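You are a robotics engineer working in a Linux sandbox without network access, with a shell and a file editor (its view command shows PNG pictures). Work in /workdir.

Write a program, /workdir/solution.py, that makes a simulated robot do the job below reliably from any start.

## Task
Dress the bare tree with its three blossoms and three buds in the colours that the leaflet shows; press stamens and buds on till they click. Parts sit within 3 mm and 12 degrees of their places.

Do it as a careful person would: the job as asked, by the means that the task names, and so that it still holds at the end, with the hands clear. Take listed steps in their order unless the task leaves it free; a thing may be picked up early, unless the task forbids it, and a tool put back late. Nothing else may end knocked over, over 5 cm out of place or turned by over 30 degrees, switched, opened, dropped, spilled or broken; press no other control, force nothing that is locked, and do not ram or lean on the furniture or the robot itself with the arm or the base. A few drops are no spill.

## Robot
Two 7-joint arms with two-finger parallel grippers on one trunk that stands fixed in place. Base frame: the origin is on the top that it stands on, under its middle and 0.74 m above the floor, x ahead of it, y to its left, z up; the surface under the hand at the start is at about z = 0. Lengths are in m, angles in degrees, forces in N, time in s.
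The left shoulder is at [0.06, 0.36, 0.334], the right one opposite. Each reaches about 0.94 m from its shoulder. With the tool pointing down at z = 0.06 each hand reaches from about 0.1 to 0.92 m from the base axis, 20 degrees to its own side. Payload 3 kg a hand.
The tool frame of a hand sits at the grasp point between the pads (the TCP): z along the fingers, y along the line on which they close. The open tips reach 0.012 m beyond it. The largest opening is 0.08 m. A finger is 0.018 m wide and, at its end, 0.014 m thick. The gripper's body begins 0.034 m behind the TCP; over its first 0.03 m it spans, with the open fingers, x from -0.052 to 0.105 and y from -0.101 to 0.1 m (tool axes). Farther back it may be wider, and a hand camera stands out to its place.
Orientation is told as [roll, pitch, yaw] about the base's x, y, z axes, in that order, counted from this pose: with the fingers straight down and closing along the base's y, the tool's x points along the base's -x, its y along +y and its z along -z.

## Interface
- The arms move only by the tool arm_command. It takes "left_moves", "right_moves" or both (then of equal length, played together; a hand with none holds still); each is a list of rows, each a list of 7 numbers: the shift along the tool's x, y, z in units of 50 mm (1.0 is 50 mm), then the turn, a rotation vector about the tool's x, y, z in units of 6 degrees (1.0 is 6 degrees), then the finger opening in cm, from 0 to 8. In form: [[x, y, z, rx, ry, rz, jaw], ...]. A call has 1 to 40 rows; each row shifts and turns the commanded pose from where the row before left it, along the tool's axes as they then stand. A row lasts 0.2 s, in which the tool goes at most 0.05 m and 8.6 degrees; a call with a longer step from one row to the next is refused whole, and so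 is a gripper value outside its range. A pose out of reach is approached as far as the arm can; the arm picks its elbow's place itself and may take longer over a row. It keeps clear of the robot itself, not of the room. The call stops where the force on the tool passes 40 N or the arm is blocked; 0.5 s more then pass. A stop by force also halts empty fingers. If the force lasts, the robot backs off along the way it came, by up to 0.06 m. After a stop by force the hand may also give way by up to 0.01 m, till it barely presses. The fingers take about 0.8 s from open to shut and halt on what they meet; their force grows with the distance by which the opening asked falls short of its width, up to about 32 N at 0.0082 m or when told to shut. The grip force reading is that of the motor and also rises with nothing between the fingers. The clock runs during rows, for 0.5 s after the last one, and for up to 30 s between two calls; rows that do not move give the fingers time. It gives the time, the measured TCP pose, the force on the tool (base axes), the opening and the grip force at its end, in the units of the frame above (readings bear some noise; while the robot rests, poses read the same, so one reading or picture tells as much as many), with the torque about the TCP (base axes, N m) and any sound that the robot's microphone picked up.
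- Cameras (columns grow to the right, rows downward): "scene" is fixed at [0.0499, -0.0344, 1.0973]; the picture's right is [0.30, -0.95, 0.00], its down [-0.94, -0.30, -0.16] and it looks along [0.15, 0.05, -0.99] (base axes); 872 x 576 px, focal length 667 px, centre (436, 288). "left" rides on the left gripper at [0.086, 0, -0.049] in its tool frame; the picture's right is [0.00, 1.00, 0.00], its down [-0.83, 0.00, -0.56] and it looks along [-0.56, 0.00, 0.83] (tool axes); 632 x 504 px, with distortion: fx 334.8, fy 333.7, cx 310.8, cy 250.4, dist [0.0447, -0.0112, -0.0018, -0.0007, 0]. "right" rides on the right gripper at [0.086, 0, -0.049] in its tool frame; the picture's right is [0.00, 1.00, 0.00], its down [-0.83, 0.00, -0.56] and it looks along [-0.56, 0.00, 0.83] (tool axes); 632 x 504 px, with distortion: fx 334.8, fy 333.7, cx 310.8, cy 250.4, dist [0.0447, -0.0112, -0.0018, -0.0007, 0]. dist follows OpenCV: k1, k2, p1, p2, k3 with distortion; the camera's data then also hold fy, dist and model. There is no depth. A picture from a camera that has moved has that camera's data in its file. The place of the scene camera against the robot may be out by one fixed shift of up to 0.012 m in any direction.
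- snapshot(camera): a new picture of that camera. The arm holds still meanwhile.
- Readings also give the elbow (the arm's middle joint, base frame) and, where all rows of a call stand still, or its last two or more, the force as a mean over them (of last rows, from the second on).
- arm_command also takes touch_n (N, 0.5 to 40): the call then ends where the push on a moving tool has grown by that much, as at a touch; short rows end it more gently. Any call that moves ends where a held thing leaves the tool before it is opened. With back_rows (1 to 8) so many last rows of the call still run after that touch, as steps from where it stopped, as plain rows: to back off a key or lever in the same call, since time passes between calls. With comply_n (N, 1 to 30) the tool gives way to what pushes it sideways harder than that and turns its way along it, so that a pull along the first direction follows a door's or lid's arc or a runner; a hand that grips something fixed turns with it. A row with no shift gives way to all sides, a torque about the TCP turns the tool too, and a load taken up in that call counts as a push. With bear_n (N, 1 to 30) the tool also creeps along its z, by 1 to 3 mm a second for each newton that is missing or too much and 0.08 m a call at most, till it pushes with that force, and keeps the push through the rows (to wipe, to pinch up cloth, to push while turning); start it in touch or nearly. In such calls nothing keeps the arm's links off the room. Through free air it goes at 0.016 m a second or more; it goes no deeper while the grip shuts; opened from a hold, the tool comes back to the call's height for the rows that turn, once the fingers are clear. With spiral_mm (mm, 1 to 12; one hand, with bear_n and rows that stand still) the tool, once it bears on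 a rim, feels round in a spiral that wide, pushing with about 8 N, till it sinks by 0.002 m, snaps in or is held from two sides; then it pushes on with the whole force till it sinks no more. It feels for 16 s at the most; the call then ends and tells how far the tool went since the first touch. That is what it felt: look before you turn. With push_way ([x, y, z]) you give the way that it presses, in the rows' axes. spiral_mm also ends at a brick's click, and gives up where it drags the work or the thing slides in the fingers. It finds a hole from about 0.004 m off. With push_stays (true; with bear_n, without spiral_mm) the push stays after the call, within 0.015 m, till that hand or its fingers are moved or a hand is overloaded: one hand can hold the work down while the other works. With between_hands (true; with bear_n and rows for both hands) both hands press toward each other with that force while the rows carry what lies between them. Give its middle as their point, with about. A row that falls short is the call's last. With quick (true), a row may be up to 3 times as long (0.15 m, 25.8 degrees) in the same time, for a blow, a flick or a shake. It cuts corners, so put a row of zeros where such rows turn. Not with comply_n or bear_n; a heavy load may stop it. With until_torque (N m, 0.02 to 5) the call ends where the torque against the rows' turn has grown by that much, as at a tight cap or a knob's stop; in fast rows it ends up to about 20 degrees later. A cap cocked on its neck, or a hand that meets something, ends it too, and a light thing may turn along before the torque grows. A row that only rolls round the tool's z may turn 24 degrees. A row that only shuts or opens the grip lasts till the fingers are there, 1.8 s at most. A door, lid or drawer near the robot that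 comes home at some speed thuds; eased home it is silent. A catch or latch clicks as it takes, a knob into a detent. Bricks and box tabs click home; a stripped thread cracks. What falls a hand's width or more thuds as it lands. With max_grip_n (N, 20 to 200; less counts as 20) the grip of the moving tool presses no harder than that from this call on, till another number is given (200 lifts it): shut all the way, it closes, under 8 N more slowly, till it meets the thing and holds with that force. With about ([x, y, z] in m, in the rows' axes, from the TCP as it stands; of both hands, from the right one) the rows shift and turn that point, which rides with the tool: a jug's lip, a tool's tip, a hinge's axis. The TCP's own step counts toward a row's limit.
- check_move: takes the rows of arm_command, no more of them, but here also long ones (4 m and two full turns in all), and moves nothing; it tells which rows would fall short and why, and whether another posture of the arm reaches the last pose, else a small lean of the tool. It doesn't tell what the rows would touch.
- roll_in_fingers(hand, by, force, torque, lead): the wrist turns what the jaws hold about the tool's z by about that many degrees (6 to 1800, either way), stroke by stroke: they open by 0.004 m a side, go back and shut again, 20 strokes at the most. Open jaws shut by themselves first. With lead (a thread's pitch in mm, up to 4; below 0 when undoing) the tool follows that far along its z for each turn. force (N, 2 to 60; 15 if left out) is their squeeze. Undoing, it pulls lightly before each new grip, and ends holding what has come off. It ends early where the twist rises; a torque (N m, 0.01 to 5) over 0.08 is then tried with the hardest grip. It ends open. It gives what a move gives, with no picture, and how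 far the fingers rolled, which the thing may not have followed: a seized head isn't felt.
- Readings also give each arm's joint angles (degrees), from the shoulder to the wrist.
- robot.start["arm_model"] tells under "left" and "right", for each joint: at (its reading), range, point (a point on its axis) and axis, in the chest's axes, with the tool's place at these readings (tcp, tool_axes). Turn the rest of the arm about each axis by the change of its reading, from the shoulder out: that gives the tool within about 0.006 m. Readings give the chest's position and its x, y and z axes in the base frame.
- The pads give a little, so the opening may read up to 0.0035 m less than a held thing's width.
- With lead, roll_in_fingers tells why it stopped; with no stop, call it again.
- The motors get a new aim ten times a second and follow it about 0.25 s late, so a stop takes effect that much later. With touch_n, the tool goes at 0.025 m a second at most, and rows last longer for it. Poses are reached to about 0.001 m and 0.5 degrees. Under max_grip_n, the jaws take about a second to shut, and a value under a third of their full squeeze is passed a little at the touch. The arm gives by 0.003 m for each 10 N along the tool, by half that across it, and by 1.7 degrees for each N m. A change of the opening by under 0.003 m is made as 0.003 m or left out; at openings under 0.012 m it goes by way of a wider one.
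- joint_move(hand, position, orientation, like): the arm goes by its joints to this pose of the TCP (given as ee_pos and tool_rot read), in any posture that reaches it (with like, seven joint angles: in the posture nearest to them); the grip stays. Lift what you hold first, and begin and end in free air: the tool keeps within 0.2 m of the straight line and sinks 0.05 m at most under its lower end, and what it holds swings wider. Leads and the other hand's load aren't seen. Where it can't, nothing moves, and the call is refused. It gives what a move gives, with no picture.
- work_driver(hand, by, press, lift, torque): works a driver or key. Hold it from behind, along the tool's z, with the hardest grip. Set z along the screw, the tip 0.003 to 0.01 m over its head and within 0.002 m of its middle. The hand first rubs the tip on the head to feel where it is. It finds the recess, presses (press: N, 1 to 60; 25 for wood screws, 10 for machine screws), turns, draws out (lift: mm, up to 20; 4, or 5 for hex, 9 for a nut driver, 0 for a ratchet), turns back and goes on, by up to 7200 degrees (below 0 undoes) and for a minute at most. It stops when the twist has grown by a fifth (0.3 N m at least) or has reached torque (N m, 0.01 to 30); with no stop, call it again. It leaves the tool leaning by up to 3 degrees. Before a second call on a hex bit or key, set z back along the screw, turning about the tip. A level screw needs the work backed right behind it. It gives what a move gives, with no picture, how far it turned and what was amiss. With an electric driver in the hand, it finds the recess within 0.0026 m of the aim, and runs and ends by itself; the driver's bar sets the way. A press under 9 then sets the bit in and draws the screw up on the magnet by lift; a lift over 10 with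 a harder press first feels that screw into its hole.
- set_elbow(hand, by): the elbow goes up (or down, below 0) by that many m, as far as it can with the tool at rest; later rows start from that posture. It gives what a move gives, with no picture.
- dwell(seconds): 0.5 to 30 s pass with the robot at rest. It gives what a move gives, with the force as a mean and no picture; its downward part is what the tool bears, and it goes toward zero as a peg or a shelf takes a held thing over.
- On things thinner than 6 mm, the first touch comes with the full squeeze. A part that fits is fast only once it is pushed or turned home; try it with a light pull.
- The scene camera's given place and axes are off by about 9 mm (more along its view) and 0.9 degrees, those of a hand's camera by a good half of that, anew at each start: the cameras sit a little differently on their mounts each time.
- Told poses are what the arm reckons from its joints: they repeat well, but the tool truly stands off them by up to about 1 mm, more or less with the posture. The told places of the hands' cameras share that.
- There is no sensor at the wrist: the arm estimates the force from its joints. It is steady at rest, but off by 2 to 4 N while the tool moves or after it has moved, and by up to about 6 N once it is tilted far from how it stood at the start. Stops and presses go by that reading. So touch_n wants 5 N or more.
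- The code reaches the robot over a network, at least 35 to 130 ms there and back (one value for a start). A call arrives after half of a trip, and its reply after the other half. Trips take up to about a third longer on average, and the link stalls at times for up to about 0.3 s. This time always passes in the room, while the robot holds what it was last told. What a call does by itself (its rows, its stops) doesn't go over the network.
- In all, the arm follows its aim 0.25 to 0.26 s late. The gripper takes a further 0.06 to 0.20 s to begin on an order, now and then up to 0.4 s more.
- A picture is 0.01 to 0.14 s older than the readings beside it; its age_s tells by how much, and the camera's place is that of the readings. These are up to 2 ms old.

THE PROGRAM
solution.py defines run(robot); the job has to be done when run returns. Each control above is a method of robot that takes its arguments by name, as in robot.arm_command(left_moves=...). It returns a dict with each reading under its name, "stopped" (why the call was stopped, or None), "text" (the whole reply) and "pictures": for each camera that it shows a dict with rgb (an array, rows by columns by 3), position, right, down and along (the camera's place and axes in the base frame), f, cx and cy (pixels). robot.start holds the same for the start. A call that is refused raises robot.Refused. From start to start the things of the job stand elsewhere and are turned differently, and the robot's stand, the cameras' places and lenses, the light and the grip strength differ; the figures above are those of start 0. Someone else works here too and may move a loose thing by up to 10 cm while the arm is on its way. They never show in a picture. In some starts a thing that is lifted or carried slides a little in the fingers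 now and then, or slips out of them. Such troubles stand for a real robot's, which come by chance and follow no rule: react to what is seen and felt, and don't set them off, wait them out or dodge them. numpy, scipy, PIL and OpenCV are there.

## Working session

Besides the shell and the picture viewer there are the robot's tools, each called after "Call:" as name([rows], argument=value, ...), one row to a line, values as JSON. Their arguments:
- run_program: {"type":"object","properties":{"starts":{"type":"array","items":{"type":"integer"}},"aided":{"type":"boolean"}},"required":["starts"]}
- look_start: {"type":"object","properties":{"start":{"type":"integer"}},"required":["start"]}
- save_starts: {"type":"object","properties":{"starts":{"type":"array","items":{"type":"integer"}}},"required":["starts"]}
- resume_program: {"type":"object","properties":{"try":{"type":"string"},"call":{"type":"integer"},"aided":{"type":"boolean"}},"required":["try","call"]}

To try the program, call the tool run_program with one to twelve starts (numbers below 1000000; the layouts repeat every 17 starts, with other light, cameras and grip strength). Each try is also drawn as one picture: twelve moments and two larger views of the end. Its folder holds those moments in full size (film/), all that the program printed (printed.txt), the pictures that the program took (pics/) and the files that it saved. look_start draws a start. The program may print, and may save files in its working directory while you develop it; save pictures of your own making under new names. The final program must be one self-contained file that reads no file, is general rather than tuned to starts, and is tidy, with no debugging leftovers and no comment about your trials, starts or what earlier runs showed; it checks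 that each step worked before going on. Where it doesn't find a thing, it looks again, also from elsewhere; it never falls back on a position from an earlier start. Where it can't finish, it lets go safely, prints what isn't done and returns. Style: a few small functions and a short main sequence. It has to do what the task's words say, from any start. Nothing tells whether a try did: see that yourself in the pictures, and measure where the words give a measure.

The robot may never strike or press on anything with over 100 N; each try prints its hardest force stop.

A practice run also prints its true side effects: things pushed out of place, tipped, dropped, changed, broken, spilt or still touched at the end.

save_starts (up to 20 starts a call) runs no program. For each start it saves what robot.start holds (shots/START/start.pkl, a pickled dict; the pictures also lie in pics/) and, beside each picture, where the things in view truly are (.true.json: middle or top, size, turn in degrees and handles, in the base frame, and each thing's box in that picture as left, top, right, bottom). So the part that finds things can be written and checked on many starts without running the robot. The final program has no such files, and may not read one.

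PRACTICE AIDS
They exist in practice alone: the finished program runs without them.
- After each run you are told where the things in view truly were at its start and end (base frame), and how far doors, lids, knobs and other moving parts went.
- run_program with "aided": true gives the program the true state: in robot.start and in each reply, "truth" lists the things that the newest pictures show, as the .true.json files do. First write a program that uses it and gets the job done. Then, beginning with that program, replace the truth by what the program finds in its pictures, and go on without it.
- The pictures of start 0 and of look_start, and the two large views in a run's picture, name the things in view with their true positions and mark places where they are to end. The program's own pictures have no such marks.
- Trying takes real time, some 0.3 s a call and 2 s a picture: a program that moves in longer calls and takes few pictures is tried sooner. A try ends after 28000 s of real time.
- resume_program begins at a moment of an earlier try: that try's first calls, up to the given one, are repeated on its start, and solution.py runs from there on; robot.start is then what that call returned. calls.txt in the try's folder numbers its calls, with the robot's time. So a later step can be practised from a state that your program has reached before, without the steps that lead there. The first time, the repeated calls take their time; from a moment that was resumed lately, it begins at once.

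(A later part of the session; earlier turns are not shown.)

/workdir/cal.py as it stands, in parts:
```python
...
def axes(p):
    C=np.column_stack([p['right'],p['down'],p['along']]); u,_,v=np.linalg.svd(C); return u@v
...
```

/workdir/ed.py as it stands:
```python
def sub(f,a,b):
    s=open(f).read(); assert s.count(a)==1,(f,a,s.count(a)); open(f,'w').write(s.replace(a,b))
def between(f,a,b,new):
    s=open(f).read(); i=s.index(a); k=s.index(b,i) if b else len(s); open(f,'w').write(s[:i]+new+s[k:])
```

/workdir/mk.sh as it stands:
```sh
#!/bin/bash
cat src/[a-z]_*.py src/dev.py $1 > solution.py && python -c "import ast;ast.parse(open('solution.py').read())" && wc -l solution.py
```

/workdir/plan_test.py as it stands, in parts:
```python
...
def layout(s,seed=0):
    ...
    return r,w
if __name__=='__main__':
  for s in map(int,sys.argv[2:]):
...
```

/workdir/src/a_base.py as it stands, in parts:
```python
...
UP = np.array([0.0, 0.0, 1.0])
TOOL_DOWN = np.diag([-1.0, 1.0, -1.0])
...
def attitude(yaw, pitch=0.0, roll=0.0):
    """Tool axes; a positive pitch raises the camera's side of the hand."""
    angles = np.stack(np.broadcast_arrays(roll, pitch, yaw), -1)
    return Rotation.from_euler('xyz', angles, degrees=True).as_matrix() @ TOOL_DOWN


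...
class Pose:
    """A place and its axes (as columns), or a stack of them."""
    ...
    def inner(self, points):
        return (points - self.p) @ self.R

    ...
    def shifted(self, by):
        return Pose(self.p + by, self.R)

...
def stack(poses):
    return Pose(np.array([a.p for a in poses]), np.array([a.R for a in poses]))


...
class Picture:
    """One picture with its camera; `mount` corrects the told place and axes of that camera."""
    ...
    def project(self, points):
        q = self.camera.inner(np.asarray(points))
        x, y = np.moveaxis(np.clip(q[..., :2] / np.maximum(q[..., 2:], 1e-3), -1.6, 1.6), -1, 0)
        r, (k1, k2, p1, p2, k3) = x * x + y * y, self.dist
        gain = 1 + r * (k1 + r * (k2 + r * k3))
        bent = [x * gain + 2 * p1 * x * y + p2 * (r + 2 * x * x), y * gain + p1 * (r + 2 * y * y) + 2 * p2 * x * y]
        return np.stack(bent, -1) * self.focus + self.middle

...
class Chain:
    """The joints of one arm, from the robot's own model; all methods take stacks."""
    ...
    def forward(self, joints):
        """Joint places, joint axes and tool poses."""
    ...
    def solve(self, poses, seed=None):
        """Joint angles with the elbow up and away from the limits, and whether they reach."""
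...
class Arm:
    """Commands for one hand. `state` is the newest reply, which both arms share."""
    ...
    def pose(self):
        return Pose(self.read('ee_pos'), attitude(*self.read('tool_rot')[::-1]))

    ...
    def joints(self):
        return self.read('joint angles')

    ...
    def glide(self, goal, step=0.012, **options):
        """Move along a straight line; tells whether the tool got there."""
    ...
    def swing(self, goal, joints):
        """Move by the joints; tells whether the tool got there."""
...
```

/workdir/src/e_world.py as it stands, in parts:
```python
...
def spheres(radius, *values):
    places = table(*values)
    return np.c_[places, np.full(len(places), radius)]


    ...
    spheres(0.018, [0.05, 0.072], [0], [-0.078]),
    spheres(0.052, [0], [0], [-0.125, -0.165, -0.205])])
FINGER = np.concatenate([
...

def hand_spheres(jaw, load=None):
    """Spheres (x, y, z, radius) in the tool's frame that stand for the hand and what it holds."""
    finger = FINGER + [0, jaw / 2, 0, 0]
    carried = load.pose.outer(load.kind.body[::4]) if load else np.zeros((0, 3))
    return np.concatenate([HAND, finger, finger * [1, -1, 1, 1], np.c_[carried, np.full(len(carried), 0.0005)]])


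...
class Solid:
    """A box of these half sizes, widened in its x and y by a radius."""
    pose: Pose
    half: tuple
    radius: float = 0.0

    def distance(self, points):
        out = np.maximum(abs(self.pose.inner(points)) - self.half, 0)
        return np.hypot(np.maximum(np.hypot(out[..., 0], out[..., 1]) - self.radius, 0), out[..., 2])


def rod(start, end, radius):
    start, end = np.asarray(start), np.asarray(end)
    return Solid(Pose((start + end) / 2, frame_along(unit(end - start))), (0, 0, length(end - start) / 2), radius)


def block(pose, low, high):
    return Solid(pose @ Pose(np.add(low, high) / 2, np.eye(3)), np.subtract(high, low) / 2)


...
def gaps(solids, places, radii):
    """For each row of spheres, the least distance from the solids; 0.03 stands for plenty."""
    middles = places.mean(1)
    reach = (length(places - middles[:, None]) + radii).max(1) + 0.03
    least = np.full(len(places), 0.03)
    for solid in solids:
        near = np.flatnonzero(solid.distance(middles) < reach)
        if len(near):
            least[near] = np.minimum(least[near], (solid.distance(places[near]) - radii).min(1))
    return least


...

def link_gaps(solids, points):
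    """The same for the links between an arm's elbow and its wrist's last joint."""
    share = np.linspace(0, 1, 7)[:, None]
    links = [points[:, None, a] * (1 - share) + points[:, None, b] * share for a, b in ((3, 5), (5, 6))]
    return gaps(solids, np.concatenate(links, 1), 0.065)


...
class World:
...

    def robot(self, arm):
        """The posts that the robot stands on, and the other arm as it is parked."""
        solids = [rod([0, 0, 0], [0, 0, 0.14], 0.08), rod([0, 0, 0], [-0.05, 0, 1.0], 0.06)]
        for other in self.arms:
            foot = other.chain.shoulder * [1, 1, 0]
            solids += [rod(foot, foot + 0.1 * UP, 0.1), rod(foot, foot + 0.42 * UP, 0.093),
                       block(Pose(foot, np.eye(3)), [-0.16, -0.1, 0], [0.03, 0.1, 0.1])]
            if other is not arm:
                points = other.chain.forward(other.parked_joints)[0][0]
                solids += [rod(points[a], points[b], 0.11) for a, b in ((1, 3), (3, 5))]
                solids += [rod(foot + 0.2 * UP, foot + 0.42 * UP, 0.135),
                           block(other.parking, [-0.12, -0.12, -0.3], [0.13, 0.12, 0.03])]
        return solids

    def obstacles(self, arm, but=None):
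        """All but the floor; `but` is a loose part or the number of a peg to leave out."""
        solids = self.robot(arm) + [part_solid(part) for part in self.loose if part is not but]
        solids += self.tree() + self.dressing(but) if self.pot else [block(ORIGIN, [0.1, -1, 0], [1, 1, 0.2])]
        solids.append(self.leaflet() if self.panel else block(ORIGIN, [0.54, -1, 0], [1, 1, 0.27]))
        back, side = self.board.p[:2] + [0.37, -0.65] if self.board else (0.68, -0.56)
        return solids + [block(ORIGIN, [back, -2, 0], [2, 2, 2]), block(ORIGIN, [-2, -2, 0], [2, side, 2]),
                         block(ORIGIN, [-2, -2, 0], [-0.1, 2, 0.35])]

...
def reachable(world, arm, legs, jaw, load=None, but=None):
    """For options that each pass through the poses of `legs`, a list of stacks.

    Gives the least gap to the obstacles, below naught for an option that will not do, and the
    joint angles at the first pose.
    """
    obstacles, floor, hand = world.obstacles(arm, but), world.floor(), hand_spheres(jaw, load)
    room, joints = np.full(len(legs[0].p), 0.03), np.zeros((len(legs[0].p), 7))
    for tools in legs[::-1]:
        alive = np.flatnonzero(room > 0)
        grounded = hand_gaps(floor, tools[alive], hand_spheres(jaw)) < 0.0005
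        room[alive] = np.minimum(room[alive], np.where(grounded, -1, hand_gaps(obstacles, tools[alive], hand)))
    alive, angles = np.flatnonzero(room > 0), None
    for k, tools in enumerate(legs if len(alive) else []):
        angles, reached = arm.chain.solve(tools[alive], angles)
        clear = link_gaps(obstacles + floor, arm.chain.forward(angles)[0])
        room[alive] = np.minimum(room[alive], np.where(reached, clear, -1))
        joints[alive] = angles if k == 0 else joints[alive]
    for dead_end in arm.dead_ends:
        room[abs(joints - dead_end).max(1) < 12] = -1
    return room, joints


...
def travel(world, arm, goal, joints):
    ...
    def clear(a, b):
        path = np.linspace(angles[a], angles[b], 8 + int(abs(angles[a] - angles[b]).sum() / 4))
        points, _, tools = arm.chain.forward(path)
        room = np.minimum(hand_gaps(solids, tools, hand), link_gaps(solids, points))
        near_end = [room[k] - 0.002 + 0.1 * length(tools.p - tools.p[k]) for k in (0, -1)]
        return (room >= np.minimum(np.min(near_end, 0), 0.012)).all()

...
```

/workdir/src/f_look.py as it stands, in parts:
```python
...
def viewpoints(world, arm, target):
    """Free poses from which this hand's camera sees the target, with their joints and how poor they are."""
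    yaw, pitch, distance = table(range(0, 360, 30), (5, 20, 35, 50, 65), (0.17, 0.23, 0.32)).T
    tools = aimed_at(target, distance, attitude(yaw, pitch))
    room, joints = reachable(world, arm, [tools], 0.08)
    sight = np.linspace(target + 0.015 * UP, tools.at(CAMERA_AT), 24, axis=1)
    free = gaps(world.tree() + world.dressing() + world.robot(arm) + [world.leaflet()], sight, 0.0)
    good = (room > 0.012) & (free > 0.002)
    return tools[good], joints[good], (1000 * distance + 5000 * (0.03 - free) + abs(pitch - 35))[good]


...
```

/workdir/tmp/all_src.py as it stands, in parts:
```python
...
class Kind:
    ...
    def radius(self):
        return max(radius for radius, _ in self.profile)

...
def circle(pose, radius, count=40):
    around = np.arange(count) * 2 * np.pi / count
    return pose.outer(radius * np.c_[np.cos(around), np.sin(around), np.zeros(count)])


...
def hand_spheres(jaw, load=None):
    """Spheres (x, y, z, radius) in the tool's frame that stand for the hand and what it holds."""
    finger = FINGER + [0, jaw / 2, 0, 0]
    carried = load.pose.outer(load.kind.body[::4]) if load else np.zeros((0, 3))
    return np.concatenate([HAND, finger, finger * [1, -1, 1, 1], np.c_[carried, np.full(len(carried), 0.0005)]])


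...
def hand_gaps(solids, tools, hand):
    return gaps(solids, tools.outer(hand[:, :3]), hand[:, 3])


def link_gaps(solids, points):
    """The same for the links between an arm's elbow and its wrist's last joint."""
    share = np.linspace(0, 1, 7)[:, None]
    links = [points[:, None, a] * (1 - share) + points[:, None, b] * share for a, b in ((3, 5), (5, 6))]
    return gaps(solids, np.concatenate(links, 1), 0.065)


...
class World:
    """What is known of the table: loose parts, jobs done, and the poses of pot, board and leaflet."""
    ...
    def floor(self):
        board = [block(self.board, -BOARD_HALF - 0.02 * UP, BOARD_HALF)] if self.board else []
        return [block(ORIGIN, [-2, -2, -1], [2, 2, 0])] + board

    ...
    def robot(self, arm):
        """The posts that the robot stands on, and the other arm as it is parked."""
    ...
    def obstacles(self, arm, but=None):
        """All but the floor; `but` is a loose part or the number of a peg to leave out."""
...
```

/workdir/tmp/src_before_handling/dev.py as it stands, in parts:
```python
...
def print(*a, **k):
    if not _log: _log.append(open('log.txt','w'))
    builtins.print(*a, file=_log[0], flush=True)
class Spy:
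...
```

```bash
cd /workdir && python - <<'E'
from ed import *
sub('plan_test.py',"if __name__=='__main__':","""import lib
G=lib.__dict__; orig=G['travel']
def tv(world,arm,goal,joints):
    try: orig(world,arm,goal,joints)
    except Trouble as e:
        obs=world.obstacles(arm)+world.floor(); hand=hand_spheres(max(arm.jaw,arm.width),arm.load)
        for nm,q,told in(('from',arm.joints,arm.pose),('to  ',joints,goal)):
            pts,_,t=arm.chain.forward(q[None])
            H=np.array([hand_gaps([o],t,hand)[0] for o in obs]); L=np.array([link_gaps([o],pts)[0] for o in obs])
            print('  ',arm.name,nm,np.round(told.p,3),np.round(Rotation.from_matrix(told.R@TOOL_DOWN).as_euler('xyz',degrees=True)).astype(int),np.round(q).astype(int),f'hand {H.min()*1000:.0f}',np.round(obs[H.argmin()].pose.p,2),f'link {L.min()*1000:.0f}',np.round(obs[L.argmin()].pose.p,2))
        raise
G['travel']=tv
if __name__=='__main__':""")
E
export OMP_NUM_THREADS=1 OPENBLAS_NUM_THREADS=1; (timeout 575 python plan_test.py 0 2 4 5 13 > tmp/p1.txt 2>&1 &  timeout 575 python plan_test.py 0 7 12 3 > tmp/p2.txt 2>&1; wait); cat tmp/p1.txt tmp/p2.txt | grep '^  ' | head -60
```

```text
   right from [ 0.428 -0.249  0.067] [  0  65 -30] [ -2  35   4 119  27  86  15] hand 30 [0.   0.   0.07] link 30 [0.   0.   0.07]
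   right to   [ 0.355 -0.197  0.074] [  0 -28 -70] [122  31 -71 161  14  24 107] hand 13 [ 0.36 -0.04  0.12] link 25 [ 0.36 -0.04  0.12]
   right from [ 0.371 -0.229  0.109] [  0  20 -60] [ 19  -3   0 162  40  31  43] hand 30 [0.   0.   0.07] link 30 [0.   0.   0.07]
   right to   [ 0.353 -0.198  0.074] [  0 -28 -60] [122  27 -73 164  -1  17 110] hand 29 [ 0.29 -0.01  0.09] link 30 [0.   0.   0.07]
   right from [ 0.4  -0.4   0.62] [0 0 0] [ -7 -31   0 106   0 105  -7] hand 30 [0.   0.   0.07] link 30 [0.   0.   0.07]
   right to   [0.2   0.303 0.073] [  -8  -28 -170] [  65   46    9   90   27   54 -135] hand 21 [0.06 0.36 0.31] link 7 [0.06 0.36 0.31]
   left from [ 0.29  -0.014  0.182] [  0   0 160] [  58   -4    0  148    0   35 -142] hand 30 [0.36 0.04 0.14] link 30 [0.   0.   0.07]
   left to   [0.168 0.168 0.092] [   0   35 -120] [ 75  -6  -1 170 -34  47 -15] hand 14 [0.28 0.07 0.11] link 12 [0.06 0.36 0.21]
   right from [0.186 0.204 0.069] [  8   0 -10] [ 77  28   0 126   1  17  87] hand 24 [0.06 0.36 0.31] link 16 [0.06 0.36 0.31]
   right to   [0.374 0.342 0.075] [  0  39 -30] [51 64 12 61 32 62 70] hand 30 [0.   0.   0.07] link 30 [0.   0.   0.07]
   left from [0.319 0.284 0.098] [ 0 35 30] [  6   0   1 160  25  52  15] hand 30 [0.   0.   0.07] link 30 [0.   0.   0.07]
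   left to   [0.276 0.267 0.077] [  0 -14 -50] [  41   -2   -2  171  126    3 -138] hand 25 [0.06 0.36 0.05] link 12 [0.06 0.36 0.21]
   right from [ 0.4  -0.4   0.62] [0 0 0] [ -7 -31   0 106   0 105  -7] hand 30 [0.   0.   0.07] link 30 [0.   0.   0.07]
   right to   [0.213 0.013 0.074] [  0 -14 -10] [ 99  12 -31 155 -32  15 110] hand 7 [0.28 0.07 0.14] link 19 [0.28 0.07 0.14]
   right from [0.251 0.005 0.185] [ 0 65 60] [ 61  30   0 104   1 110   1] hand 17 [ 0.28 -0.03  0.14] link 22 [0.3  0.06 0.13]
   right to   [ 0.162 -0.111  0.098] [  0  20 120] [ 73  -8   0 169 -26  35 -24] hand 16 [ 0.28 -0.03  0.14] link 15 [ 0.06 -0.36  0.21]
   left from [0.204 0.277 0.108] [ 0 65 30] [ -1   7   1 163  28  74   6] hand 24 [0.06 0.36 0.21] link 30 [0.   0.   0.07]
   left to   [0.109 0.177 0.09 ] [  0  35 -90] [ 80  -6   0 170  -8  51  -4] hand 12 [0.25 0.11 0.12] link 15 [0.06 0.36 0.21]
   right from [ 0.4  -0.4   0.62] [0 0 0] [ -7 -31   0 106   0 105  -7] hand 30 [0.   0.   0.07] link 30 [0.   0.   0.07]
   right to   [0.125 0.216 0.066] [  0  39 -20] [ 63  33  14 118  54  40  49] hand 1 [0.06 0.36 0.31] link 8 [0.25 0.11 0.12]
   left from [0.4  0.4  0.62] [0 0 0] [ -7 -31   0 106   0 105  -7] hand 30 [0.   0.   0.07] link 30 [0.   0.   0.07]
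   left to   [ 0.133 -0.146  0.064] [0 0 7] [ 82  23   0 134   0  23  89] hand 28 [ 0.24 -0.11  0.09] link 4 [-0.02  0.    0.5 ]
   left from [0.4  0.4  0.62] [0 0 0] [ -7 -31   0 106   0 105  -7] hand 30 [0.   0.   0.07] link 30 [0.   0.   0.07]
   left to   [ 0.134 -0.146  0.066] [  0  13 -23] [ 75  25   4 129  16  35  43] hand 5 [ 0.24 -0.11  0.12] link 9 [ 0.24 -0.11  0.12]
   left from [0.4  0.4  0.62] [0 0 0] [ -7 -31   0 106   0 105  -7] hand 30 [0.   0.   0.07] link 30 [0.   0.   0.07]
   left to   [ 0.134 -0.146  0.066] [  0 -14 157] [  75   25    4  128   17   36 -138] hand 6 [ 0.24 -0.11  0.12] link 8 [ 0.24 -0.11  0.12]
   left from [ 0.133 -0.149  0.067] [8 0 7] [ 82  25   0 128   0  35  89] hand 11 [ 0.06 -0.36  0.31] link 7 [-0.02  0.    0.5 ]
   left to   [ 0.4   -0.35   0.078] [ 0  0 30] [64 65  0 53  0 62 94] hand 30 [0.   0.   0.07] link 30 [0.   0.   0.07]
   left from [0.4  0.4  0.62] [0 0 0] [ -7 -31   0 106   0 105  -7] hand 30 [0.   0.   0.07] link 30 [0.   0.   0.07]
   left to   [ 0.159 -0.143  0.074] [  0 -14  -4] [ 89  22  -9 135 -27  23 102] hand 12 [ 0.24 -0.11  0.12] link 9 [-0.02  0.    0.5 ]
   left from [0.4  0.4  0.62] [0 0 0] [ -7 -31   0 106   0 105  -7] hand 30 [0.   0.   0.07] link 30 [0.   0.   0.07]
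   left to   [ 0.16  -0.139  0.074] [  0  26 156] [ 96  22 -17 137 -63  17 -63] hand 8 [ 0.23 -0.03  0.11] link 12 [-0.02  0.    0.5 ]
   left from [0.4  0.4  0.62] [0 0 0] [ -7 -31   0 106   0 105  -7] hand 30 [0.   0.   0.07] link 30 [0.   0.   0.07]
   left to   [ 0.16  -0.14   0.074] [  0  13 156] [ 90  21 -11 138 -26  15 -99] hand 3 [ 0.23 -0.03  0.11] link 17 [-0.02  0.    0.5 ]
   left from [0.4  0.4  0.62] [0 0 0] [ -7 -31   0 106   0 105  -7] hand 30 [0.   0.   0.07] link 30 [0.   0.   0.07]
   left to   [ 0.157 -0.134  0.077] [ -8  26 136] [ 95  21 -16 137 -69  17 -76] hand 5 [ 0.23 -0.03  0.11] link 14 [-0.02  0.    0.5 ]
   left from [0.4  0.4  0.62] [0 0 0] [ -7 -31   0 106   0 105  -7] hand 30 [0.   0.   0.07] link 30 [0.   0.   0.07]
   left to   [ 0.163 -0.145  0.078] [ -8  13 156] [ 88  22  -8 133 -27  28 -98] hand 14 [ 0.23 -0.03  0.14] link 8 [-0.02  0.    0.5 ]
   left from [0.4  0.4  0.62] [0 0 0] [ -7 -31   0 106   0 105  -7] hand 30 [0.   0.   0.07] link 30 [0.   0.   0.07]
   left to   [ 0.176 -0.201  0.065] [ 0 13 15] [ 70  30   7 121  19  30  74] hand 26 [ 0.06 -0.36  0.21] link 23 [ 0.06 -0.36  0.31]
   left from [0.4  0.4  0.62] [0 0 0] [ -7 -31   0 106   0 105  -7] hand 30 [0.   0.   0.07] link 30 [0.   0.   0.07]
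   left to   [ 0.17  -0.202  0.064] [   0    0 -155] [ 79  30   0 122   0  29 -76] hand 6 [ 0.06 -0.36  0.31] link 3 [ 0.06 -0.36  0.31]
   right from [ 0.253 -0.195  0.167] [ 0 20 30] [ 39 -23   0 168   4  55   6] hand 30 [0.   0.   0.07] link 14 [ 0.06 -0.36  0.21]
   right to   [ 0.244 -0.205  0.078] [  8 -14  34] [  66   -2  -14  169  134    4 -117] hand 17 [ 0.06 -0.36  0.05] link 18 [ 0.06 -0.36  0.21]
   right from [ 0.285 -0.267  0.067] [  0  65 -60] [-13  18   4 156  49  67   6] hand 30 [0.   0.   0.07] link 30 [0.   0.   0.07]
   right to   [ 0.241 -0.2    0.078] [ -8 -14  44] [  13   -3   16  170 -129    5  115] hand 18 [ 0.06 -0.36  0.05] link 15 [ 0.06 -0.36  0.21]
   right from [ 0.392 -0.341  0.109] [  0  20 -30] [  0   0   0 156  15  42  17] hand 30 [0.   0.   0.07] link 30 [0.   0.   0.07]
   right to   [ 0.374 -0.316  0.074] [  0 -28 -97] [106  32 -73 162  19  27 109] hand 30 [0.   0.   0.07] link 30 [0.   0.   0.07]
   right from [ 0.247 -0.218  0.072] [  0  65 150] [ 77  13  -2 168 -75  64   1] hand 14 [ 0.06 -0.36  0.05] link 30 [0.   0.   0.07]
   right to   [ 0.4  -0.4   0.62] [0 0 0] [ -7 -31   0 106   0 105  -7] hand 30 [0.   0.   0.07] link 30 [0.   0.   0.07]
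```

```bash
cd /workdir && cat > t.py <<'E'
from plan_test import *
O,foot=pickle.load(open('runs/014_start0/probe.pkl','rb'))
O13=[('left',)+o for o in pickle.load(open('runs/013_start21/probe.pkl','rb'))]
hand=hand_spheres(0.04)
for nm,OO,lay in(('right',O,0),('left',O,0),('left',O13,4)):
    r,w=layout(lay); a=[a for a in w.arms if a.name==nm][0]
    oo=[o for o in OO if o[0]==a.name]
    ok=np.array([('every row' in o[5]) or ('another posture' in o[5]) for o in oo]); 
    T=Pose(np.array([o[1] for o in oo]),np.array([o[2] for o in oo])); Q=np.array([o[3] for o in oo])
    pts=a.chain.forward(Q)[0]; print(nm,len(oo),ok.sum())
    S=w.robot(a); H=np.array([hand_gaps([s],T,hand) for s in S]); L=np.array([link_gaps([s],pts) for s in S])
    for s,h,l in zip(S,H,L):
        if min(h.min(),l.min())<0.01: print('  ',np.round(s.pose.p,2),s.radius,'feasible hand lowest',np.round(np.sort(h[ok])[[0,3,10]]*1000),'link',np.round(np.sort(l[ok])[[0,3,10]]*1000))
    g=np.minimum(H.min(0),L.min(0)); print('   missed',((g>0)&~ok).sum(),'lost',((g<0)&ok).sum())
print(r.start['arm_model']['left']['point'])
E
python t.py
```

```text
right 500 233
   [0.   0.   0.07] 0.08 feasible hand lowest [-45. -32. -26.] link [-11.  -5.   5.]
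   [-0.02  0.    0.5 ] 0.06 feasible hand lowest [-25. -23. -11.] link [ 2.  4. 18.]
   [ 0.06 -0.36  0.05] 0.1 feasible hand lowest [-4. -1. -0.] link [ 5. 10. 23.]
   [ 0.06 -0.36  0.21] 0.093 feasible hand lowest [-9. -2.  1.] link [ 9. 13. 17.]
   [-0.   -0.36  0.05] 0.0 feasible hand lowest [-5. -3. -1.] link [ 4. 13. 27.]
   missed 25 lost 58
left 400 186
   [0.   0.   0.07] 0.08 feasible hand lowest [-32. -18. -12.] link [-65. -43. -20.]
   [-0.02  0.    0.5 ] 0.06 feasible hand lowest [-33. -13.   6.] link [-65. -65. -65.]
   [ 0.06 -0.36  0.05] 0.1 feasible hand lowest [-8. -5. -2.] link [-1.  4. 14.]
   [ 0.06 -0.36  0.21] 0.093 feasible hand lowest [-18.  -5.   2.] link [-0.  5. 15.]
   [-0.   -0.36  0.05] 0.0 feasible hand lowest [-8. -5.  0.] link [-0.  5. 22.]
   [ 0.01 -0.35  0.49] 0.11 feasible hand lowest [30. 30. 30.] link [26. 30. 30.]
   [ 0.06 -0.36  0.31] 0.135 feasible hand lowest [-47. -28. -19.] link [-42. -24. -11.]
   missed 0 lost 87
left 350 333
   [0.   0.   0.07] 0.08 feasible hand lowest [2. 4. 7.] link [ 5. 30. 30.]
   [-0.02  0.    0.5 ] 0.06 feasible hand lowest [ 2.  4. 11.] link [-36.  -2.  11.]
   [0.06 0.36 0.05] 0.1 feasible hand lowest [-9.  1. 14.] link [30. 30. 30.]
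   [0.06 0.36 0.21] 0.093 feasible hand lowest [-6. -1. 11.] link [0. 3. 7.]
   [-0.    0.36  0.05] 0.0 feasible hand lowest [ 3. 19. 30.] link [30. 30. 30.]
   [ 0.06 -0.36  0.05] 0.1 feasible hand lowest [20. 27. 30.] link [28. 30. 30.]
   [ 0.06 -0.36  0.21] 0.093 feasible hand lowest [-5. 23. 30.] link [30. 30. 30.]
   [-0.   -0.36  0.05] 0.0 feasible hand lowest [17. 25. 30.] link [26. 30. 30.]
   [ 0.01 -0.35  0.49] 0.11 feasible hand lowest [30. 30. 30.] link [30. 30. 30.]
   [ 0.06 -0.36  0.31] 0.135 feasible hand lowest [-47. -18.  10.] link [-8.  7. 30.]
   missed 2 lost 16
[[0.06, 0.36, 0.0], [0.06, 0.36, 0.0], [0.0556, 0.3602, 0.316], [0.1377, 0.3523, 0.3172], [0.5186, 0.3161, 0.2284], [0.5186, 0.3161, 0.2284], [0.6061, 0.3078, 0.1214]]
```

```bash
cd /workdir && python - <<'E'
from ed import *
between('src/e_world.py','def link_gaps','SEATS =','''def link_spheres(points, axes):
    """The middles of the FOREARM spheres, from the places and axes of an arm's joints."""
    along, aside = axes[:, None, 4] * np.sign(axes[0, 4] @ (points[0, 5] - points[0, 3])), axes[:, None, 5]
    return np.concatenate([points[:, None, 5] - FOREARM[:-1, :1] * along + FOREARM[:-1, 1:2] * aside, points[:, None, 3]], 1)


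def link_gaps(solids, points, axes):
    return gaps(solids, link_spheres(points, axes), FOREARM[:, 2])


''')
sub('src/e_world.py',"spheres(0.052, [0], [0], [-0.125, -0.165, -0.205])])","spheres(0.052, [0], [0], [-0.125, -0.165, -0.205, -0.25, -0.3])])")
sub('src/e_world.py',"""

def hand_spheres""","""
FOREARM = np.array([(0, 0, 0.056), (0, 0.04, 0.054), (0, 0.082, 0.052), (0.06, 0.09, 0.04), (0.12, 0.085, 0.04),
                    (0.18, 0.05, 0.048), (0.23, 0, 0.06), (0.3, 0, 0.062), (0.37, 0, 0.062), (0, 0, 0.115)])


def hand_spheres""")
E
cat > t.py <<'E'
from plan_test import *
ims=[]
for s in (0,5,2,3):
    r,w=layout(s); p=Picture(r.start['pictures']['scene']); im=np.clip(p.rgb[...,::-1],0,255).astype(np.uint8).copy()
    for n in('left','right'):
        ch=Chain(r.start,n); pts,ax,t=ch.forward(np.array([r.start[n+'_joint angles']]))
        for c,rad in zip(link_spheres(pts,ax)[0],FOREARM[:,2]):
            d=p.camera.inner(c)[2]
            if d>0.1: cv2.circle(im,tuple(np.round(p.project(c)).astype(int)),int(rad/d*p.focus[0]),(0,255,0),1)
    ims.append(cv2.resize(im,None,fx=0.6,fy=0.6,interpolation=cv2.INTER_AREA))
cv2.imwrite('tmp/m.png',np.vstack([np.hstack(ims[:2]),np.hstack(ims[2:])]))
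E
python t.py
```

```text
(no output)
```

View /workdir/tmp/m.png

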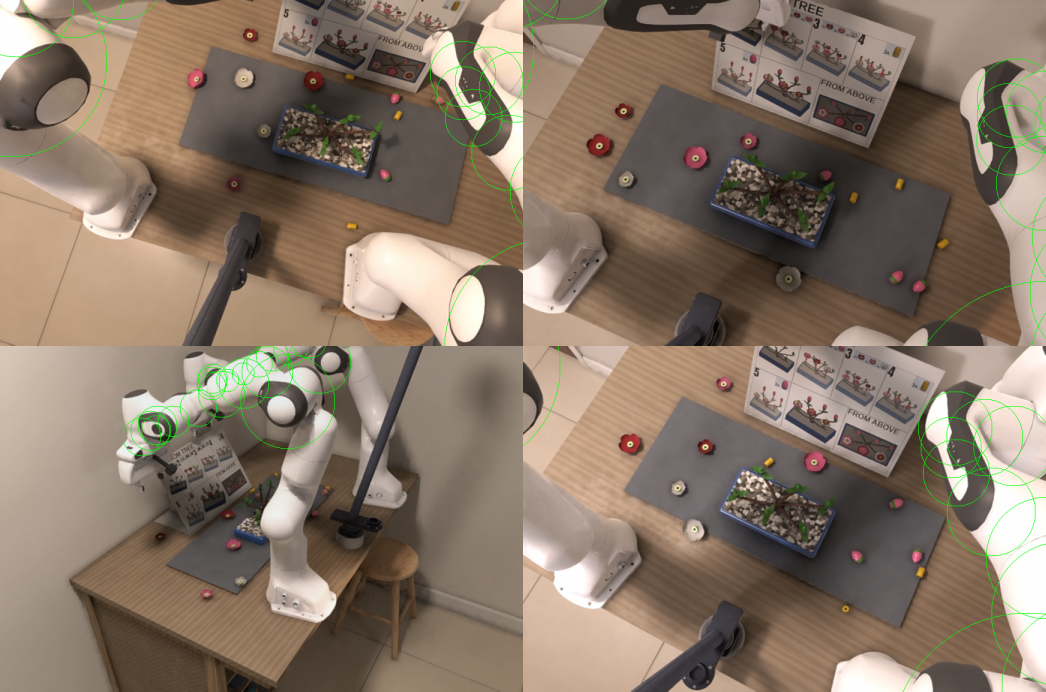

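```bash
cd /workdir && cat > exp7.py <<'E'
def run(robot):
    raw=robot; robot=Spy(robot); state=dict(robot.start)
    world=World([Arm(robot,n,state) for n in('left','right')]); out=[]
    for a in world.arms: a.glide(a.aim.shifted(UP*(0.40-a.aim.p[2])),0.04)
    for a in world.arms: a.swing(a.parking,a.parked_joints[0])
    for a in world.arms:
        ready=Pose(np.array([0.36,-0.12*a.side,0.24]),attitude(0,0))
        a.swing(ready,a.chain.solve(stack([ready]))[0][0])
        out.append((a.name,a.joints,raw.snapshot(camera='scene')['pictures']['scene']))
        a.swing(a.parking,a.parked_joints[0])
    pickle.dump(out,open('probe.pkl','wb'))
E
bash mk.sh exp7.py
```

```text
1498 solution.py
```

Call:
run_program(starts=[0], aided=true)

```text
start 0: the program ran to its end; ended at 18 s after 10 calls; force stops 0; side effects: none; picture: runs/015_start0/film.png
truly, at the start (base frame, m): large petal ring middle [0.392, 0.259, 0.014], turned 5.0 degrees; small petal ring middle [0.302, 0.036, 0.017], turned 83.0 degrees; large petal ring middle [0.478, -0.055, 0.018], turned 115.0 degrees; small petal ring middle [0.14, 0.071, 0.008], turned 23.0 degrees; large petal ring middle [0.429, 0.133, 0.018], turned 166.0 degrees; small petal ring middle [0.562, 0.155, 0.008], turned 114.0 degrees; stamen middle [0.123, -0.262, 0.007], turned 11.0 degrees; flower bud middle [0.529, -0.405, 0.011], turned -162.0 degrees; stamen middle [0.451, -0.305, 0.016], turned -102.0 degrees; flower bud middle [0.495, -0.285, 0.019], turned -97.0 degrees; stamen middle [0.525, -0.151, 0.007], turned 2.0 degrees; flower bud middle [0.28, -0.31, 0.019], turned 138.0 degrees; blossom tree leaflet middle [0.63, -0.13, 0.133], turned -90.0 degrees; bare tree middle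 [0.322, -0.13, 0.087], turned -90.0 degrees; grey project board middle [0.35, -0.13, 0.005], turned -90.0 degrees
truly, at the end (base frame, m): large petal ring middle [0.392, 0.259, 0.014], turned 5.0 degrees; small petal ring middle [0.302, 0.036, 0.017], turned 83.0 degrees; large petal ring middle [0.478, -0.055, 0.018], turned 115.0 degrees; small petal ring middle [0.14, 0.071, 0.008], turned 23.0 degrees; large petal ring middle [0.429, 0.133, 0.018], turned 166.0 degrees; small petal ring middle [0.562, 0.155, 0.008], turned 114.0 degrees; stamen middle [0.123, -0.262, 0.007], turned 11.0 degrees; flower bud middle [0.529, -0.405, 0.011], turned -162.0 degrees; stamen middle [0.451, -0.305, 0.016], turned -102.0 degrees; flower bud middle [0.495, -0.285, 0.019], turned -97.0 degrees; stamen middle [0.525, -0.151, 0.007], turned 2.0 degrees; flower bud middle [0.28, -0.31, 0.019], turned 138.0 degrees
```

```bash
cd /workdir && cat > t.py <<'E'
from plan_test import *
ims=[]; r,w=layout(0)
for n,q,d in pickle.load(open('runs/015_start0/probe.pkl','rb')):
    p=Picture(d); im=np.clip(p.rgb[...,::-1],0,255).astype(np.uint8).copy()
    ch=Chain(r.start,n); pts,ax,t=ch.forward(q[None]); print(ch.axes[5],ch.axes[4])
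    for c,rad in zip(link_spheres(pts,ax)[0],FOREARM[:,2]):
        d=p.camera.inner(c)[2]
        if d>0.1: cv2.circle(im,tuple(np.round(p.project(c)).astype(int)),int(rad/d*p.focus[0]),(0,255,0),1)
    ims.append(cv2.resize(im,None,fx=0.6,fy=0.6,interpolation=cv2.INTER_AREA))
cv2.imwrite('tmp/m.png',np.hstack(ims))
E
python t.py
```

```text
[0.4269 0.9043 0.    ] [-0.7516  0.3548  0.5561]
[-0.0418  0.9991 -0.0001] [ 0.8061  0.0336 -0.5908]
```

View /workdir/tmp/m.png

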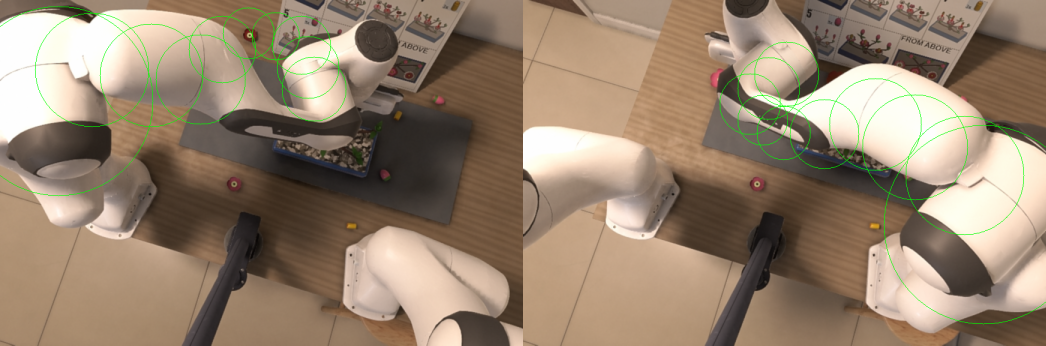

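```bash
cd /workdir && python - <<'E'
from ed import *
between('src/e_world.py','def link_spheres','SEATS =','''def link_gaps(solids, arm, joints):
    """The same for the forearm and the elbow at these joint angles."""
    points, axes, _ = arm.chain.forward(joints)
    along, aside = arm.chain.sense * axes[:, None, 4], arm.chain.sense * axes[:, None, 5]
    places = points[:, None, 5] - FOREARM[:, :1] * along + FOREARM[:, 1:2] * aside
    return gaps(solids, np.concatenate([places, points[:, None, 3]], 1), np.r_[FOREARM[:, 2], 0.115])


''')
sub('src/e_world.py',"(0.37, 0, 0.062), (0, 0, 0.115)])","(0.37, 0, 0.062)])")
sub('src/e_world.py',"""        clear = link_gaps(obstacles + floor, arm.chain.forward(angles)[0])
        room[alive] = np.minimum(room[alive], np.where(reached, clear, -1))
""","""        relaxed = (abs(angles[:, 2]) < 45) & (abs(angles[:, 4]) < 105)
        room[alive] = np.minimum(room[alive], np.where(reached & relaxed, link_gaps(obstacles + floor, arm, angles), -1))
""")
sub('src/e_world.py',"""        points, _, tools = arm.chain.forward(path)
        room = np.minimum(hand_gaps(solids, tools, hand), link_gaps(solids, points))
""","""        tools = arm.chain.forward(path)[2]
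        room = np.minimum(hand_gaps(solids, tools, hand), link_gaps(solids, arm, path))
""")
sub('src/e_world.py','''    """A box of these half sizes, widened in its x and y by a radius."""
    pose: Pose
    half: tuple
    radius: float = 0.0
''','''    """A box of these half sizes, widened in its x and y by a radius; gaps from it count `ease` times."""
    pose: Pose
    half: tuple
    radius: float = 0.0
    ease: float = 1.0
''')
sub('src/e_world.py',"(solid.distance(places[near]) - radii).min(1))","solid.ease * (solid.distance(places[near]) - radii).min(1))")
between('src/e_world.py','    def robot(self, arm)','    def obstacles','''    def robot(self, arm):
        """The post between the arms, and the zones that the robot keeps this arm out of while the other is parked."""
        zones = []
        for other in self.arms:
            foot = other.chain.shoulder * [1, 1, 0]
            zones += [rod(foot, foot + 0.1 * UP, 0.1), rod(foot, foot + 0.42 * UP, 0.093),
                      block(Pose(foot, np.eye(3)), [-0.16, -0.1, 0], [0.03, 0.1, 0.1])]
            if other is not arm:
                points = other.chain.forward(other.parked_joints)[0][0]
                zones += [rod(points[1], points[3], 0.11), rod(points[3], points[5], 0.13),
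                          rod(foot + 0.2 * UP, foot + 0.42 * UP, 0.125),
                          block(other.parking, [-0.12, -0.12, -0.3], [0.13, 0.12, 0.03])]
        post = [rod([0, 0, 0], [0, 0, 0.14], 0.075), rod([0, 0, 0], [-0.05, 0, 1.0], 0.04)]
        return post + [replace(zone, ease=3) for zone in zones]

''')
sub('plan_test.py',"link_gaps([o],pts)[0]","link_gaps([o],arm,q[None])[0]")
sub('src/f_look.py',"range(0, 360, 30), (5, 20, 35, 50, 65), (0.17, 0.23, 0.32)","range(0, 360, 20), (5, 20, 35, 50, 65), (0.17, 0.23, 0.32)")
E
export OMP_NUM_THREADS=1 OPENBLAS_NUM_THREADS=1; (timeout 575 python plan_test.py 0 0 1 2 3 4 5 6 7 8 > tmp/p1.txt 2>&1 &  timeout 575 python plan_test.py 0 9 10 11 12 13 14 15 16 > tmp/p2.txt 2>&1; wait); cat tmp/p1.txt tmp/p2.txt | cut -c1-700
```

```text
0 50s 135 la0[lr] l127 r40 | la1[lr] l36 | la2[l] l27 | sm0[lr] r137 l24 | sm1[lr] l129 r30 | sm2[l] l34 | st0[lr] NOGRIP[ 0.123 -0.262  0.007] | st1[lr] r269 r164 r23 | st2[l] NOGRIP[ 0.525 -0.151  0.007] | bu3[lr] r287 r155 r30 | bu4[lr] r270 r137 r23 | bu5[lr] r336 r139 l45
1 50s 154 la0[lr] r36 | la1[lr] l27 | la2[lr] l130 r42 | sm0[lr] l27 | sm1[lr] l128 l24 | sm2[lr] l135 r36 | st0[lr] l460 r159 r23 | st1[lr] l167 l24 | st2[lr] l414 r155 r24 | bu3[lr] r231 l37 | bu4[lr] r314 r144 r25 | bu5[lr] r374 r142 l41
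2 62s 185 la0[r] r39 | la1[lr] l187 l24 | la2[lr] r143 r42 | sm0[lr] l129 r40 | sm1[lr] l125 l23 | sm2[lr] l147 l30 | st0[lr] l296 l165 r24 | st1[lr] l162 r22 | st2[lr] r278 r146 r23 | bu3[lr] r261 l151 r24 | bu4[lr] r327 r150 r24 | bu5[lr] r268 r147 l35
3 44s 148 la0[lr] r136 | la1[lr] l125 l22 | la2[lr] r135 r41 | sm0[lr] r43 | sm1[lr] l31 | sm2[lr] l24 | st0[lr] r297 r28 | st1[lr] r276 r167 r29 | st2[lr] l372 l159 r38 | bu3[lr] l155 l40 | bu4[lr] r239 l35 | bu5[lr] l153 r25
4 56s 161 la0[r] r42 | la1[lr] l29 | la2[lr] l283 l23 | sm0[lr] r142 r42 | sm1[lr] l131 l25 | sm2[lr] r39 | st0[lr] l254 r155 r23 | st1[lr] r300 r136 r22 | st2[lr] l434 r148 l35 | bu3[lr] r703 r144 r25 | bu4[lr] r142 l37 | bu5[lr] r325 r141 l36
   left from [0.4  0.4  0.62] [0 0 0] [ -7 -31   0 106   0 105  -7] hand 30 [0.   0.   0.07] link 30 [0.   0.   0.07]
   left to   [ 0.173 -0.13   0.073] [ 0  0 60] [  40   26   34  135  -32   27 -201] hand 18 [ 0.29 -0.11  0.09] link 30 [0.   0.   0.07]
5 57s 161 la0[lr] l23 | la1[lr] l129 r39 | la2[lr] l43 TROUBLE the left arm finds no free way [ 0.173 -0.13   0.009] l134 l38 | sm0[lr] l131 r40 | sm1[lr] l89 | sm2[lr] l23 | st0[lr] r143 r32 | st1[lr] l178 r24 | st2[lr] r301 r144 r23 | bu3[lr] r394 r151 r23 | bu4[lr] l269 l158 l42 | bu5[lr] r263 r154 l41
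6 41s 149 la0[r] l126 r39 | la1[lr] l134 l23 | la2[lr] l135 l30 | sm0[lr] l27 | sm1[lr] l128 l24 | sm2[lr] r42 | st0[lr] r339 l157 r23 | st1[lr] r327 r141 r25 | st2[lr] l177 l43 | bu3[lr] r142 l35 | bu4[lr] r152 r24 | bu5[lr] r296 r142 r25
   left from [0.4  0.4  0.62] [0 0 0] [ -7 -31   0 106   0 105  -7] hand 30 [0.   0.   0.07] link 30 [0.   0.   0.07]
   left to   [ 0.134 -0.146  0.065] [ 0 13 17] [ 72  23   9 134  25  23  74] hand 14 [ 0.24 -0.11  0.12] link 18 [-0.02  0.    0.5 ]
   left from [0.4  0.4  0.62] [0 0 0] [ -7 -31   0 106   0 105  -7] hand 30 [0.   0.   0.07] link 30 [0.   0.   0.07]
   left to   [ 0.16  -0.139  0.074] [  0  26 156] [ 96  22 -17 137 -63  17 -63] hand 8 [ 0.23 -0.03  0.11] link 18 [-0.02  0.    0.5 ]
   left from [0.4  0.4  0.62] [0 0 0] [ -7 -31   0 106   0 105  -7] hand 30 [0.   0.   0.07] link 30 [0.   0.   0.07]
   left to   [ 0.163 -0.144  0.077] [ -8  26 146] [ 94  22 -15 135 -59  22 -76] hand 12 [ 0.23 -0.03  0.14] link 3 [-0.02  0.    0.5 ]
   left from [0.4  0.4  0.62] [0 0 0] [ -7 -31   0 106   0 105  -7] hand 30 [0.   0.   0.07] link 30 [0.   0.   0.07]
   left to   [ 0.164 -0.146  0.076] [ -8   0 166] [  80   23   -1  128   -5   36 -111] hand 10 [ 0.24 -0.11  0.12] link 2 [-0.02  0.    0.5 ]
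7 67s 161 la0[lr] l25 | la1[lr] l24 | la2[l] r132 l23 | sm0[lr] r40 | sm1[lr] l129 l23 | sm2[l] l131 l23 | st0[lr] r261 r143 r29 | st1[lr] l391 TROUBLE the left arm finds no free way [ 0.133 -0.146  0.007] l404 l136 r36 | st2[l] l477 TROUBLE the left arm finds no free way [ 0.17  -0.144  0.016] l614 TROUBLE the left arm finds no free way [ 0.17  -0.144  0.016] l667 TROUBLE the left arm finds no free way [ 0.17  -0.144  0.016] NOGRIP[ 0.17  -0.144  0.016] | bu3[lr] r164 l42 | bu4[lr] r261 r160 l40 | bu5[lr] r356 r140 r22
   right from [ 0.218 -0.129  0.105] [ 0 20 40] [ 54  -6   0 165   7  41   8] hand 30 [0.   0.   0.07] link 30 [0.   0.   0.07]
   right to   [ 0.189 -0.13   0.073] [  8 -28 -60] [  70   -1   -1  168  -51   36 -185] hand 12 [-0.02  0.    0.5 ] link 30 [0.   0.   0.07]
8 39s 133 la0[r] l127 r38 | la1[lr] r41 | la2[lr] l24 | sm0[lr] l136 r45 | sm1[lr] l176 l30 | sm2[lr] l24 | st0[lr] r144 l36 | st1[lr] r161 TROUBLE the right arm finds no free way [ 0.201 -0.143  0.016] r181 l32 | st2[lr] r265 l155 l36 | bu3[lr] r284 r31 | bu4[lr] r141 r24 | bu5[lr] r156 r24
9 49s 148 la0[lr] l36 | la1[lr] l24 | la2[lr] l43 | sm0[lr] l261 r38 | sm1[lr] l152 r36 | sm2[lr] l26 | st0[lr] r334 r150 r30 | st1[lr] l402 l145 l24 | st2[lr] l384 l139 l24 | bu3[lr] r159 r26 | bu4[lr] l164 l42 | bu5[lr] l266 r136 l39
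   right from [0.149 0.119 0.069] [  0   0 -60] [  46   23   30  138  -28   24 -200] hand 12 [0.   0.   0.07] link 7 [-0.02  0.    0.5 ]
   right to   [ 0.29  -0.114  0.182] [  0   0 160] [  47  -21    0  167    0   35 -113] hand 26 [ 0.36 -0.06  0.14] link 30 [0.   0.   0.07]
10 52s 160 la0[lr] l25 | la1[lr] l38 | la2[lr] r90 TROUBLE the right arm finds no free way [0.149 0.119 0.009] r91 | sm0[lr] l186 r34 | sm1[lr] l79 | sm2[lr] r43 | st0[lr] r337 r143 r30 | st1[lr] r364 l135 r36 | st2[lr] r333 r137 r22 | bu3[lr] r142 r23 | bu4[lr] r304 l169 l38 | bu5[lr] l402 r146 l39
11 40s 139 la0[lr] l125 r34 | la1[lr] l128 r36 | la2[lr] l198 r35 | sm0[lr] l110 | sm1[lr] l22 | sm2[lr] l27 | st0[lr] r135 l44 | st1[lr] r623 r136 l42 | st2[lr] r160 l37 | bu3[lr] r178 l37 | bu4[lr] r146 r23 | bu5[lr] r249 r144 r30
12 49s 146 la0[lr] l26 | la1[lr] l23 | la2[lr] r34 | sm0[lr] l133 r36 | sm1[lr] l151 l24 | sm2[lr] l128 r41 | st0[lr] r333 r159 r24 | st1[lr] l268 r159 r23 | st2[lr] r330 r162 r22 | bu3[lr] r163 l41 | bu4[lr] l343 r136 l39 | bu5[lr] r143 r25
   right from [ 0.4  -0.4   0.62] [0 0 0] [ -7 -31   0 106   0 105  -7] hand 30 [0.   0.   0.07] link 30 [0.   0.   0.07]
   right to   [0.112 0.217 0.074] [  0 -14 120] [ 76  28   9 128  16  14 -52] hand 17 [0.06 0.36 0.31] link 2 [-0.02  0.    0.5 ]
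   right from [ 0.4  -0.4   0.62] [0 0 0] [ -7 -31   0 106   0 105  -7] hand 30 [0.   0.   0.07] link 30 [0.   0.   0.07]
   right to   [0.125 0.216 0.066] [  0  39 -20] [ 63  33  14 118  54  40  49] hand 7 [0.06 0.36 0.31] link 30 [0.   0.   0.07]
13 48s 174 la0[r] r36 | la1[lr] l24 | la2[lr] r236 TROUBLE the right arm finds no free way [0.109 0.222 0.009] r261 TROUBLE the right arm finds no free way [0.109 0.222 0.009] l262 r37 | sm0[lr] l130 r40 | sm1[lr] r187 r36 | sm2[lr] l23 | st0[lr] l178 r29 | st1[lr] l178 r29 | st2[lr] r372 r160 r25 | bu3[lr] r136 r28 | bu4[lr] l198 l40 | bu5[lr] l170 l36
   right from [0.207 0.013 0.074] [  0 -14 -15] [109  13 -38 155 -24  16 110] hand 11 [0.   0.   0.07] link 29 [-0.02  0.    0.5 ]
   right to   [ 0.395 -0.207  0.076] [  0 -14 -30] [ 32   7 -13 159 -64  10 111] hand 30 [0.   0.   0.07] link 30 [0.   0.   0.07]
   right from [0.207 0.013 0.074] [  0 -14 -15] [109  13 -38 155 -24  16 110] hand 11 [0.   0.   0.07] link 29 [-0.02  0.    0.5 ]
   right to   [ 0.398 -0.209  0.112] [  0   5 -20] [ 24  -1   0 159   8  25  36] hand 30 [0.   0.   0.07] link 30 [0.   0.   0.07]
   right from [0.207 0.013 0.074] [  0 -14 -15] [109  13 -38 155 -24  16 110] hand 11 [0.   0.   0.07] link 29 [-0.02  0.    0.5 ]
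   right to   [ 0.399 -0.209  0.112] [  0   5 -60] [ 24  -1   0 161  14  21  71] hand 30 [0.   0.   0.07] link 30 [0.   0.   0.07]
   right from [0.207 0.013 0.074] [  0 -14 -15] [109  13 -38 155 -24  16 110] hand 11 [0.   0.   0.07] link 29 [-0.02  0.    0.5 ]
   right to   [ 0.399 -0.209  0.112] [  0   5 -40] [ 24  -1   0 160  11  24  54] hand 30 [0.   0.   0.07] link 30 [0.   0.   0.07]
   right from [0.207 0.013 0.074] [  0 -14 -15] [109  13 -38 155 -24  16 110] hand 11 [0.   0.   0.07] link 29 [-0.02  0.    0.5 ]
   right to   [ 0.4   -0.208  0.112] [  0   5 -80] [ 25  -1   0 162  15  19  90] hand 30 [0.   0.   0.07] link 30 [0.   0.   0.07]
   right from [0.207 0.013 0.074] [  0 -14 -15] [109  13 -38 155 -24  16 110] hand 11 [0.   0.   0.07] link 29 [-0.02  0.    0.5 ]
   right to   [ 0.417 -0.224  0.109] [  0  20 -40] [ 15   4   2 151  27  39  34] hand 30 [0.   0.   0.07] link 30 [0.   0.   0.07]
14 54s 133 la0[r] r40 | la1[lr] l24 | la2[lr] l151 r40 | sm0[lr] l128 l23 | sm1[lr] r42 | sm2[lr] l27 | st0[lr] l264 l160 r22 | st1[lr] r137 l32 | st2[lr] r208 r26 | bu3[lr] l252 r31 | bu4[lr] r140 r25 | bu5[lr] r417 TROUBLE the right arm finds no free way [ 0.4    -0.21    0.0196] TROUBLE the right arm finds no free way [ 0.4    -0.21    0.0196] TROUBLE the right arm finds no free way [ 0.4    -0.21    0.0196] TROUBLE the right arm finds no free way [ 0.4    -0.21    0.0196] TROUBLE the right arm finds no free way [ 0.4    -0.21    0.0196] TROUBLE the right arm finds no free way [ 0.4    -0.21    0.0196] FAILED
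15 37s 122 la0[r] r40 | la1[lr] l30 | la2[lr] l24 | sm0[lr] l26 | sm1[lr] l28 | sm2[lr] r45 | st0[lr] r224 r28 | st1[lr] r141 l43 | st2[lr] r145 r23 | bu3[lr] r162 r25 | bu4[lr] r260 r161 l34 | bu5[lr] l405 r139 l32
   left from [0.4  0.4  0.62] [0 0 0] [ -7 -31   0 106   0 105  -7] hand 30 [0.   0.   0.07] link 30 [0.   0.   0.07]
   left to   [ 0.159 -0.128  0.073] [ 0  0 60] [  43   24   32  136  -30   26 -200] hand 24 [ 0.29 -0.11  0.09] link 18 [-0.02  0.    0.5 ]
   left from [0.4  0.4  0.62] [0 0 0] [ -7 -31   0 106   0 105  -7] hand 30 [0.   0.   0.07] link 30 [0.   0.   0.07]
   left to   [ 0.159 -0.128  0.073] [ 0  0 70] [  57   22   19  137  -17   24 -199] hand 12 [ 0.29 -0.11  0.09] link 8 [-0.02  0.    0.5 ]
16 42s 158 la0[lr] r34 | la1[lr] l28 | la2[lr] l31 TROUBLE the left arm finds no free way [ 0.159 -0.128  0.009] l83 TROUBLE the left arm finds no free way [ 0.159 -0.128  0.009] r131 r35 | sm0[lr] l130 r36 | sm1[lr] l127 l24 | sm2[lr] l35 | st0[lr] r138 r24 | st1[lr] r343 r151 r25 | st2[lr] r416 r156 r32 | bu3[lr] l272 r147 l35 | bu4[lr] r167 r24 | bu5[lr] r148 r23
```

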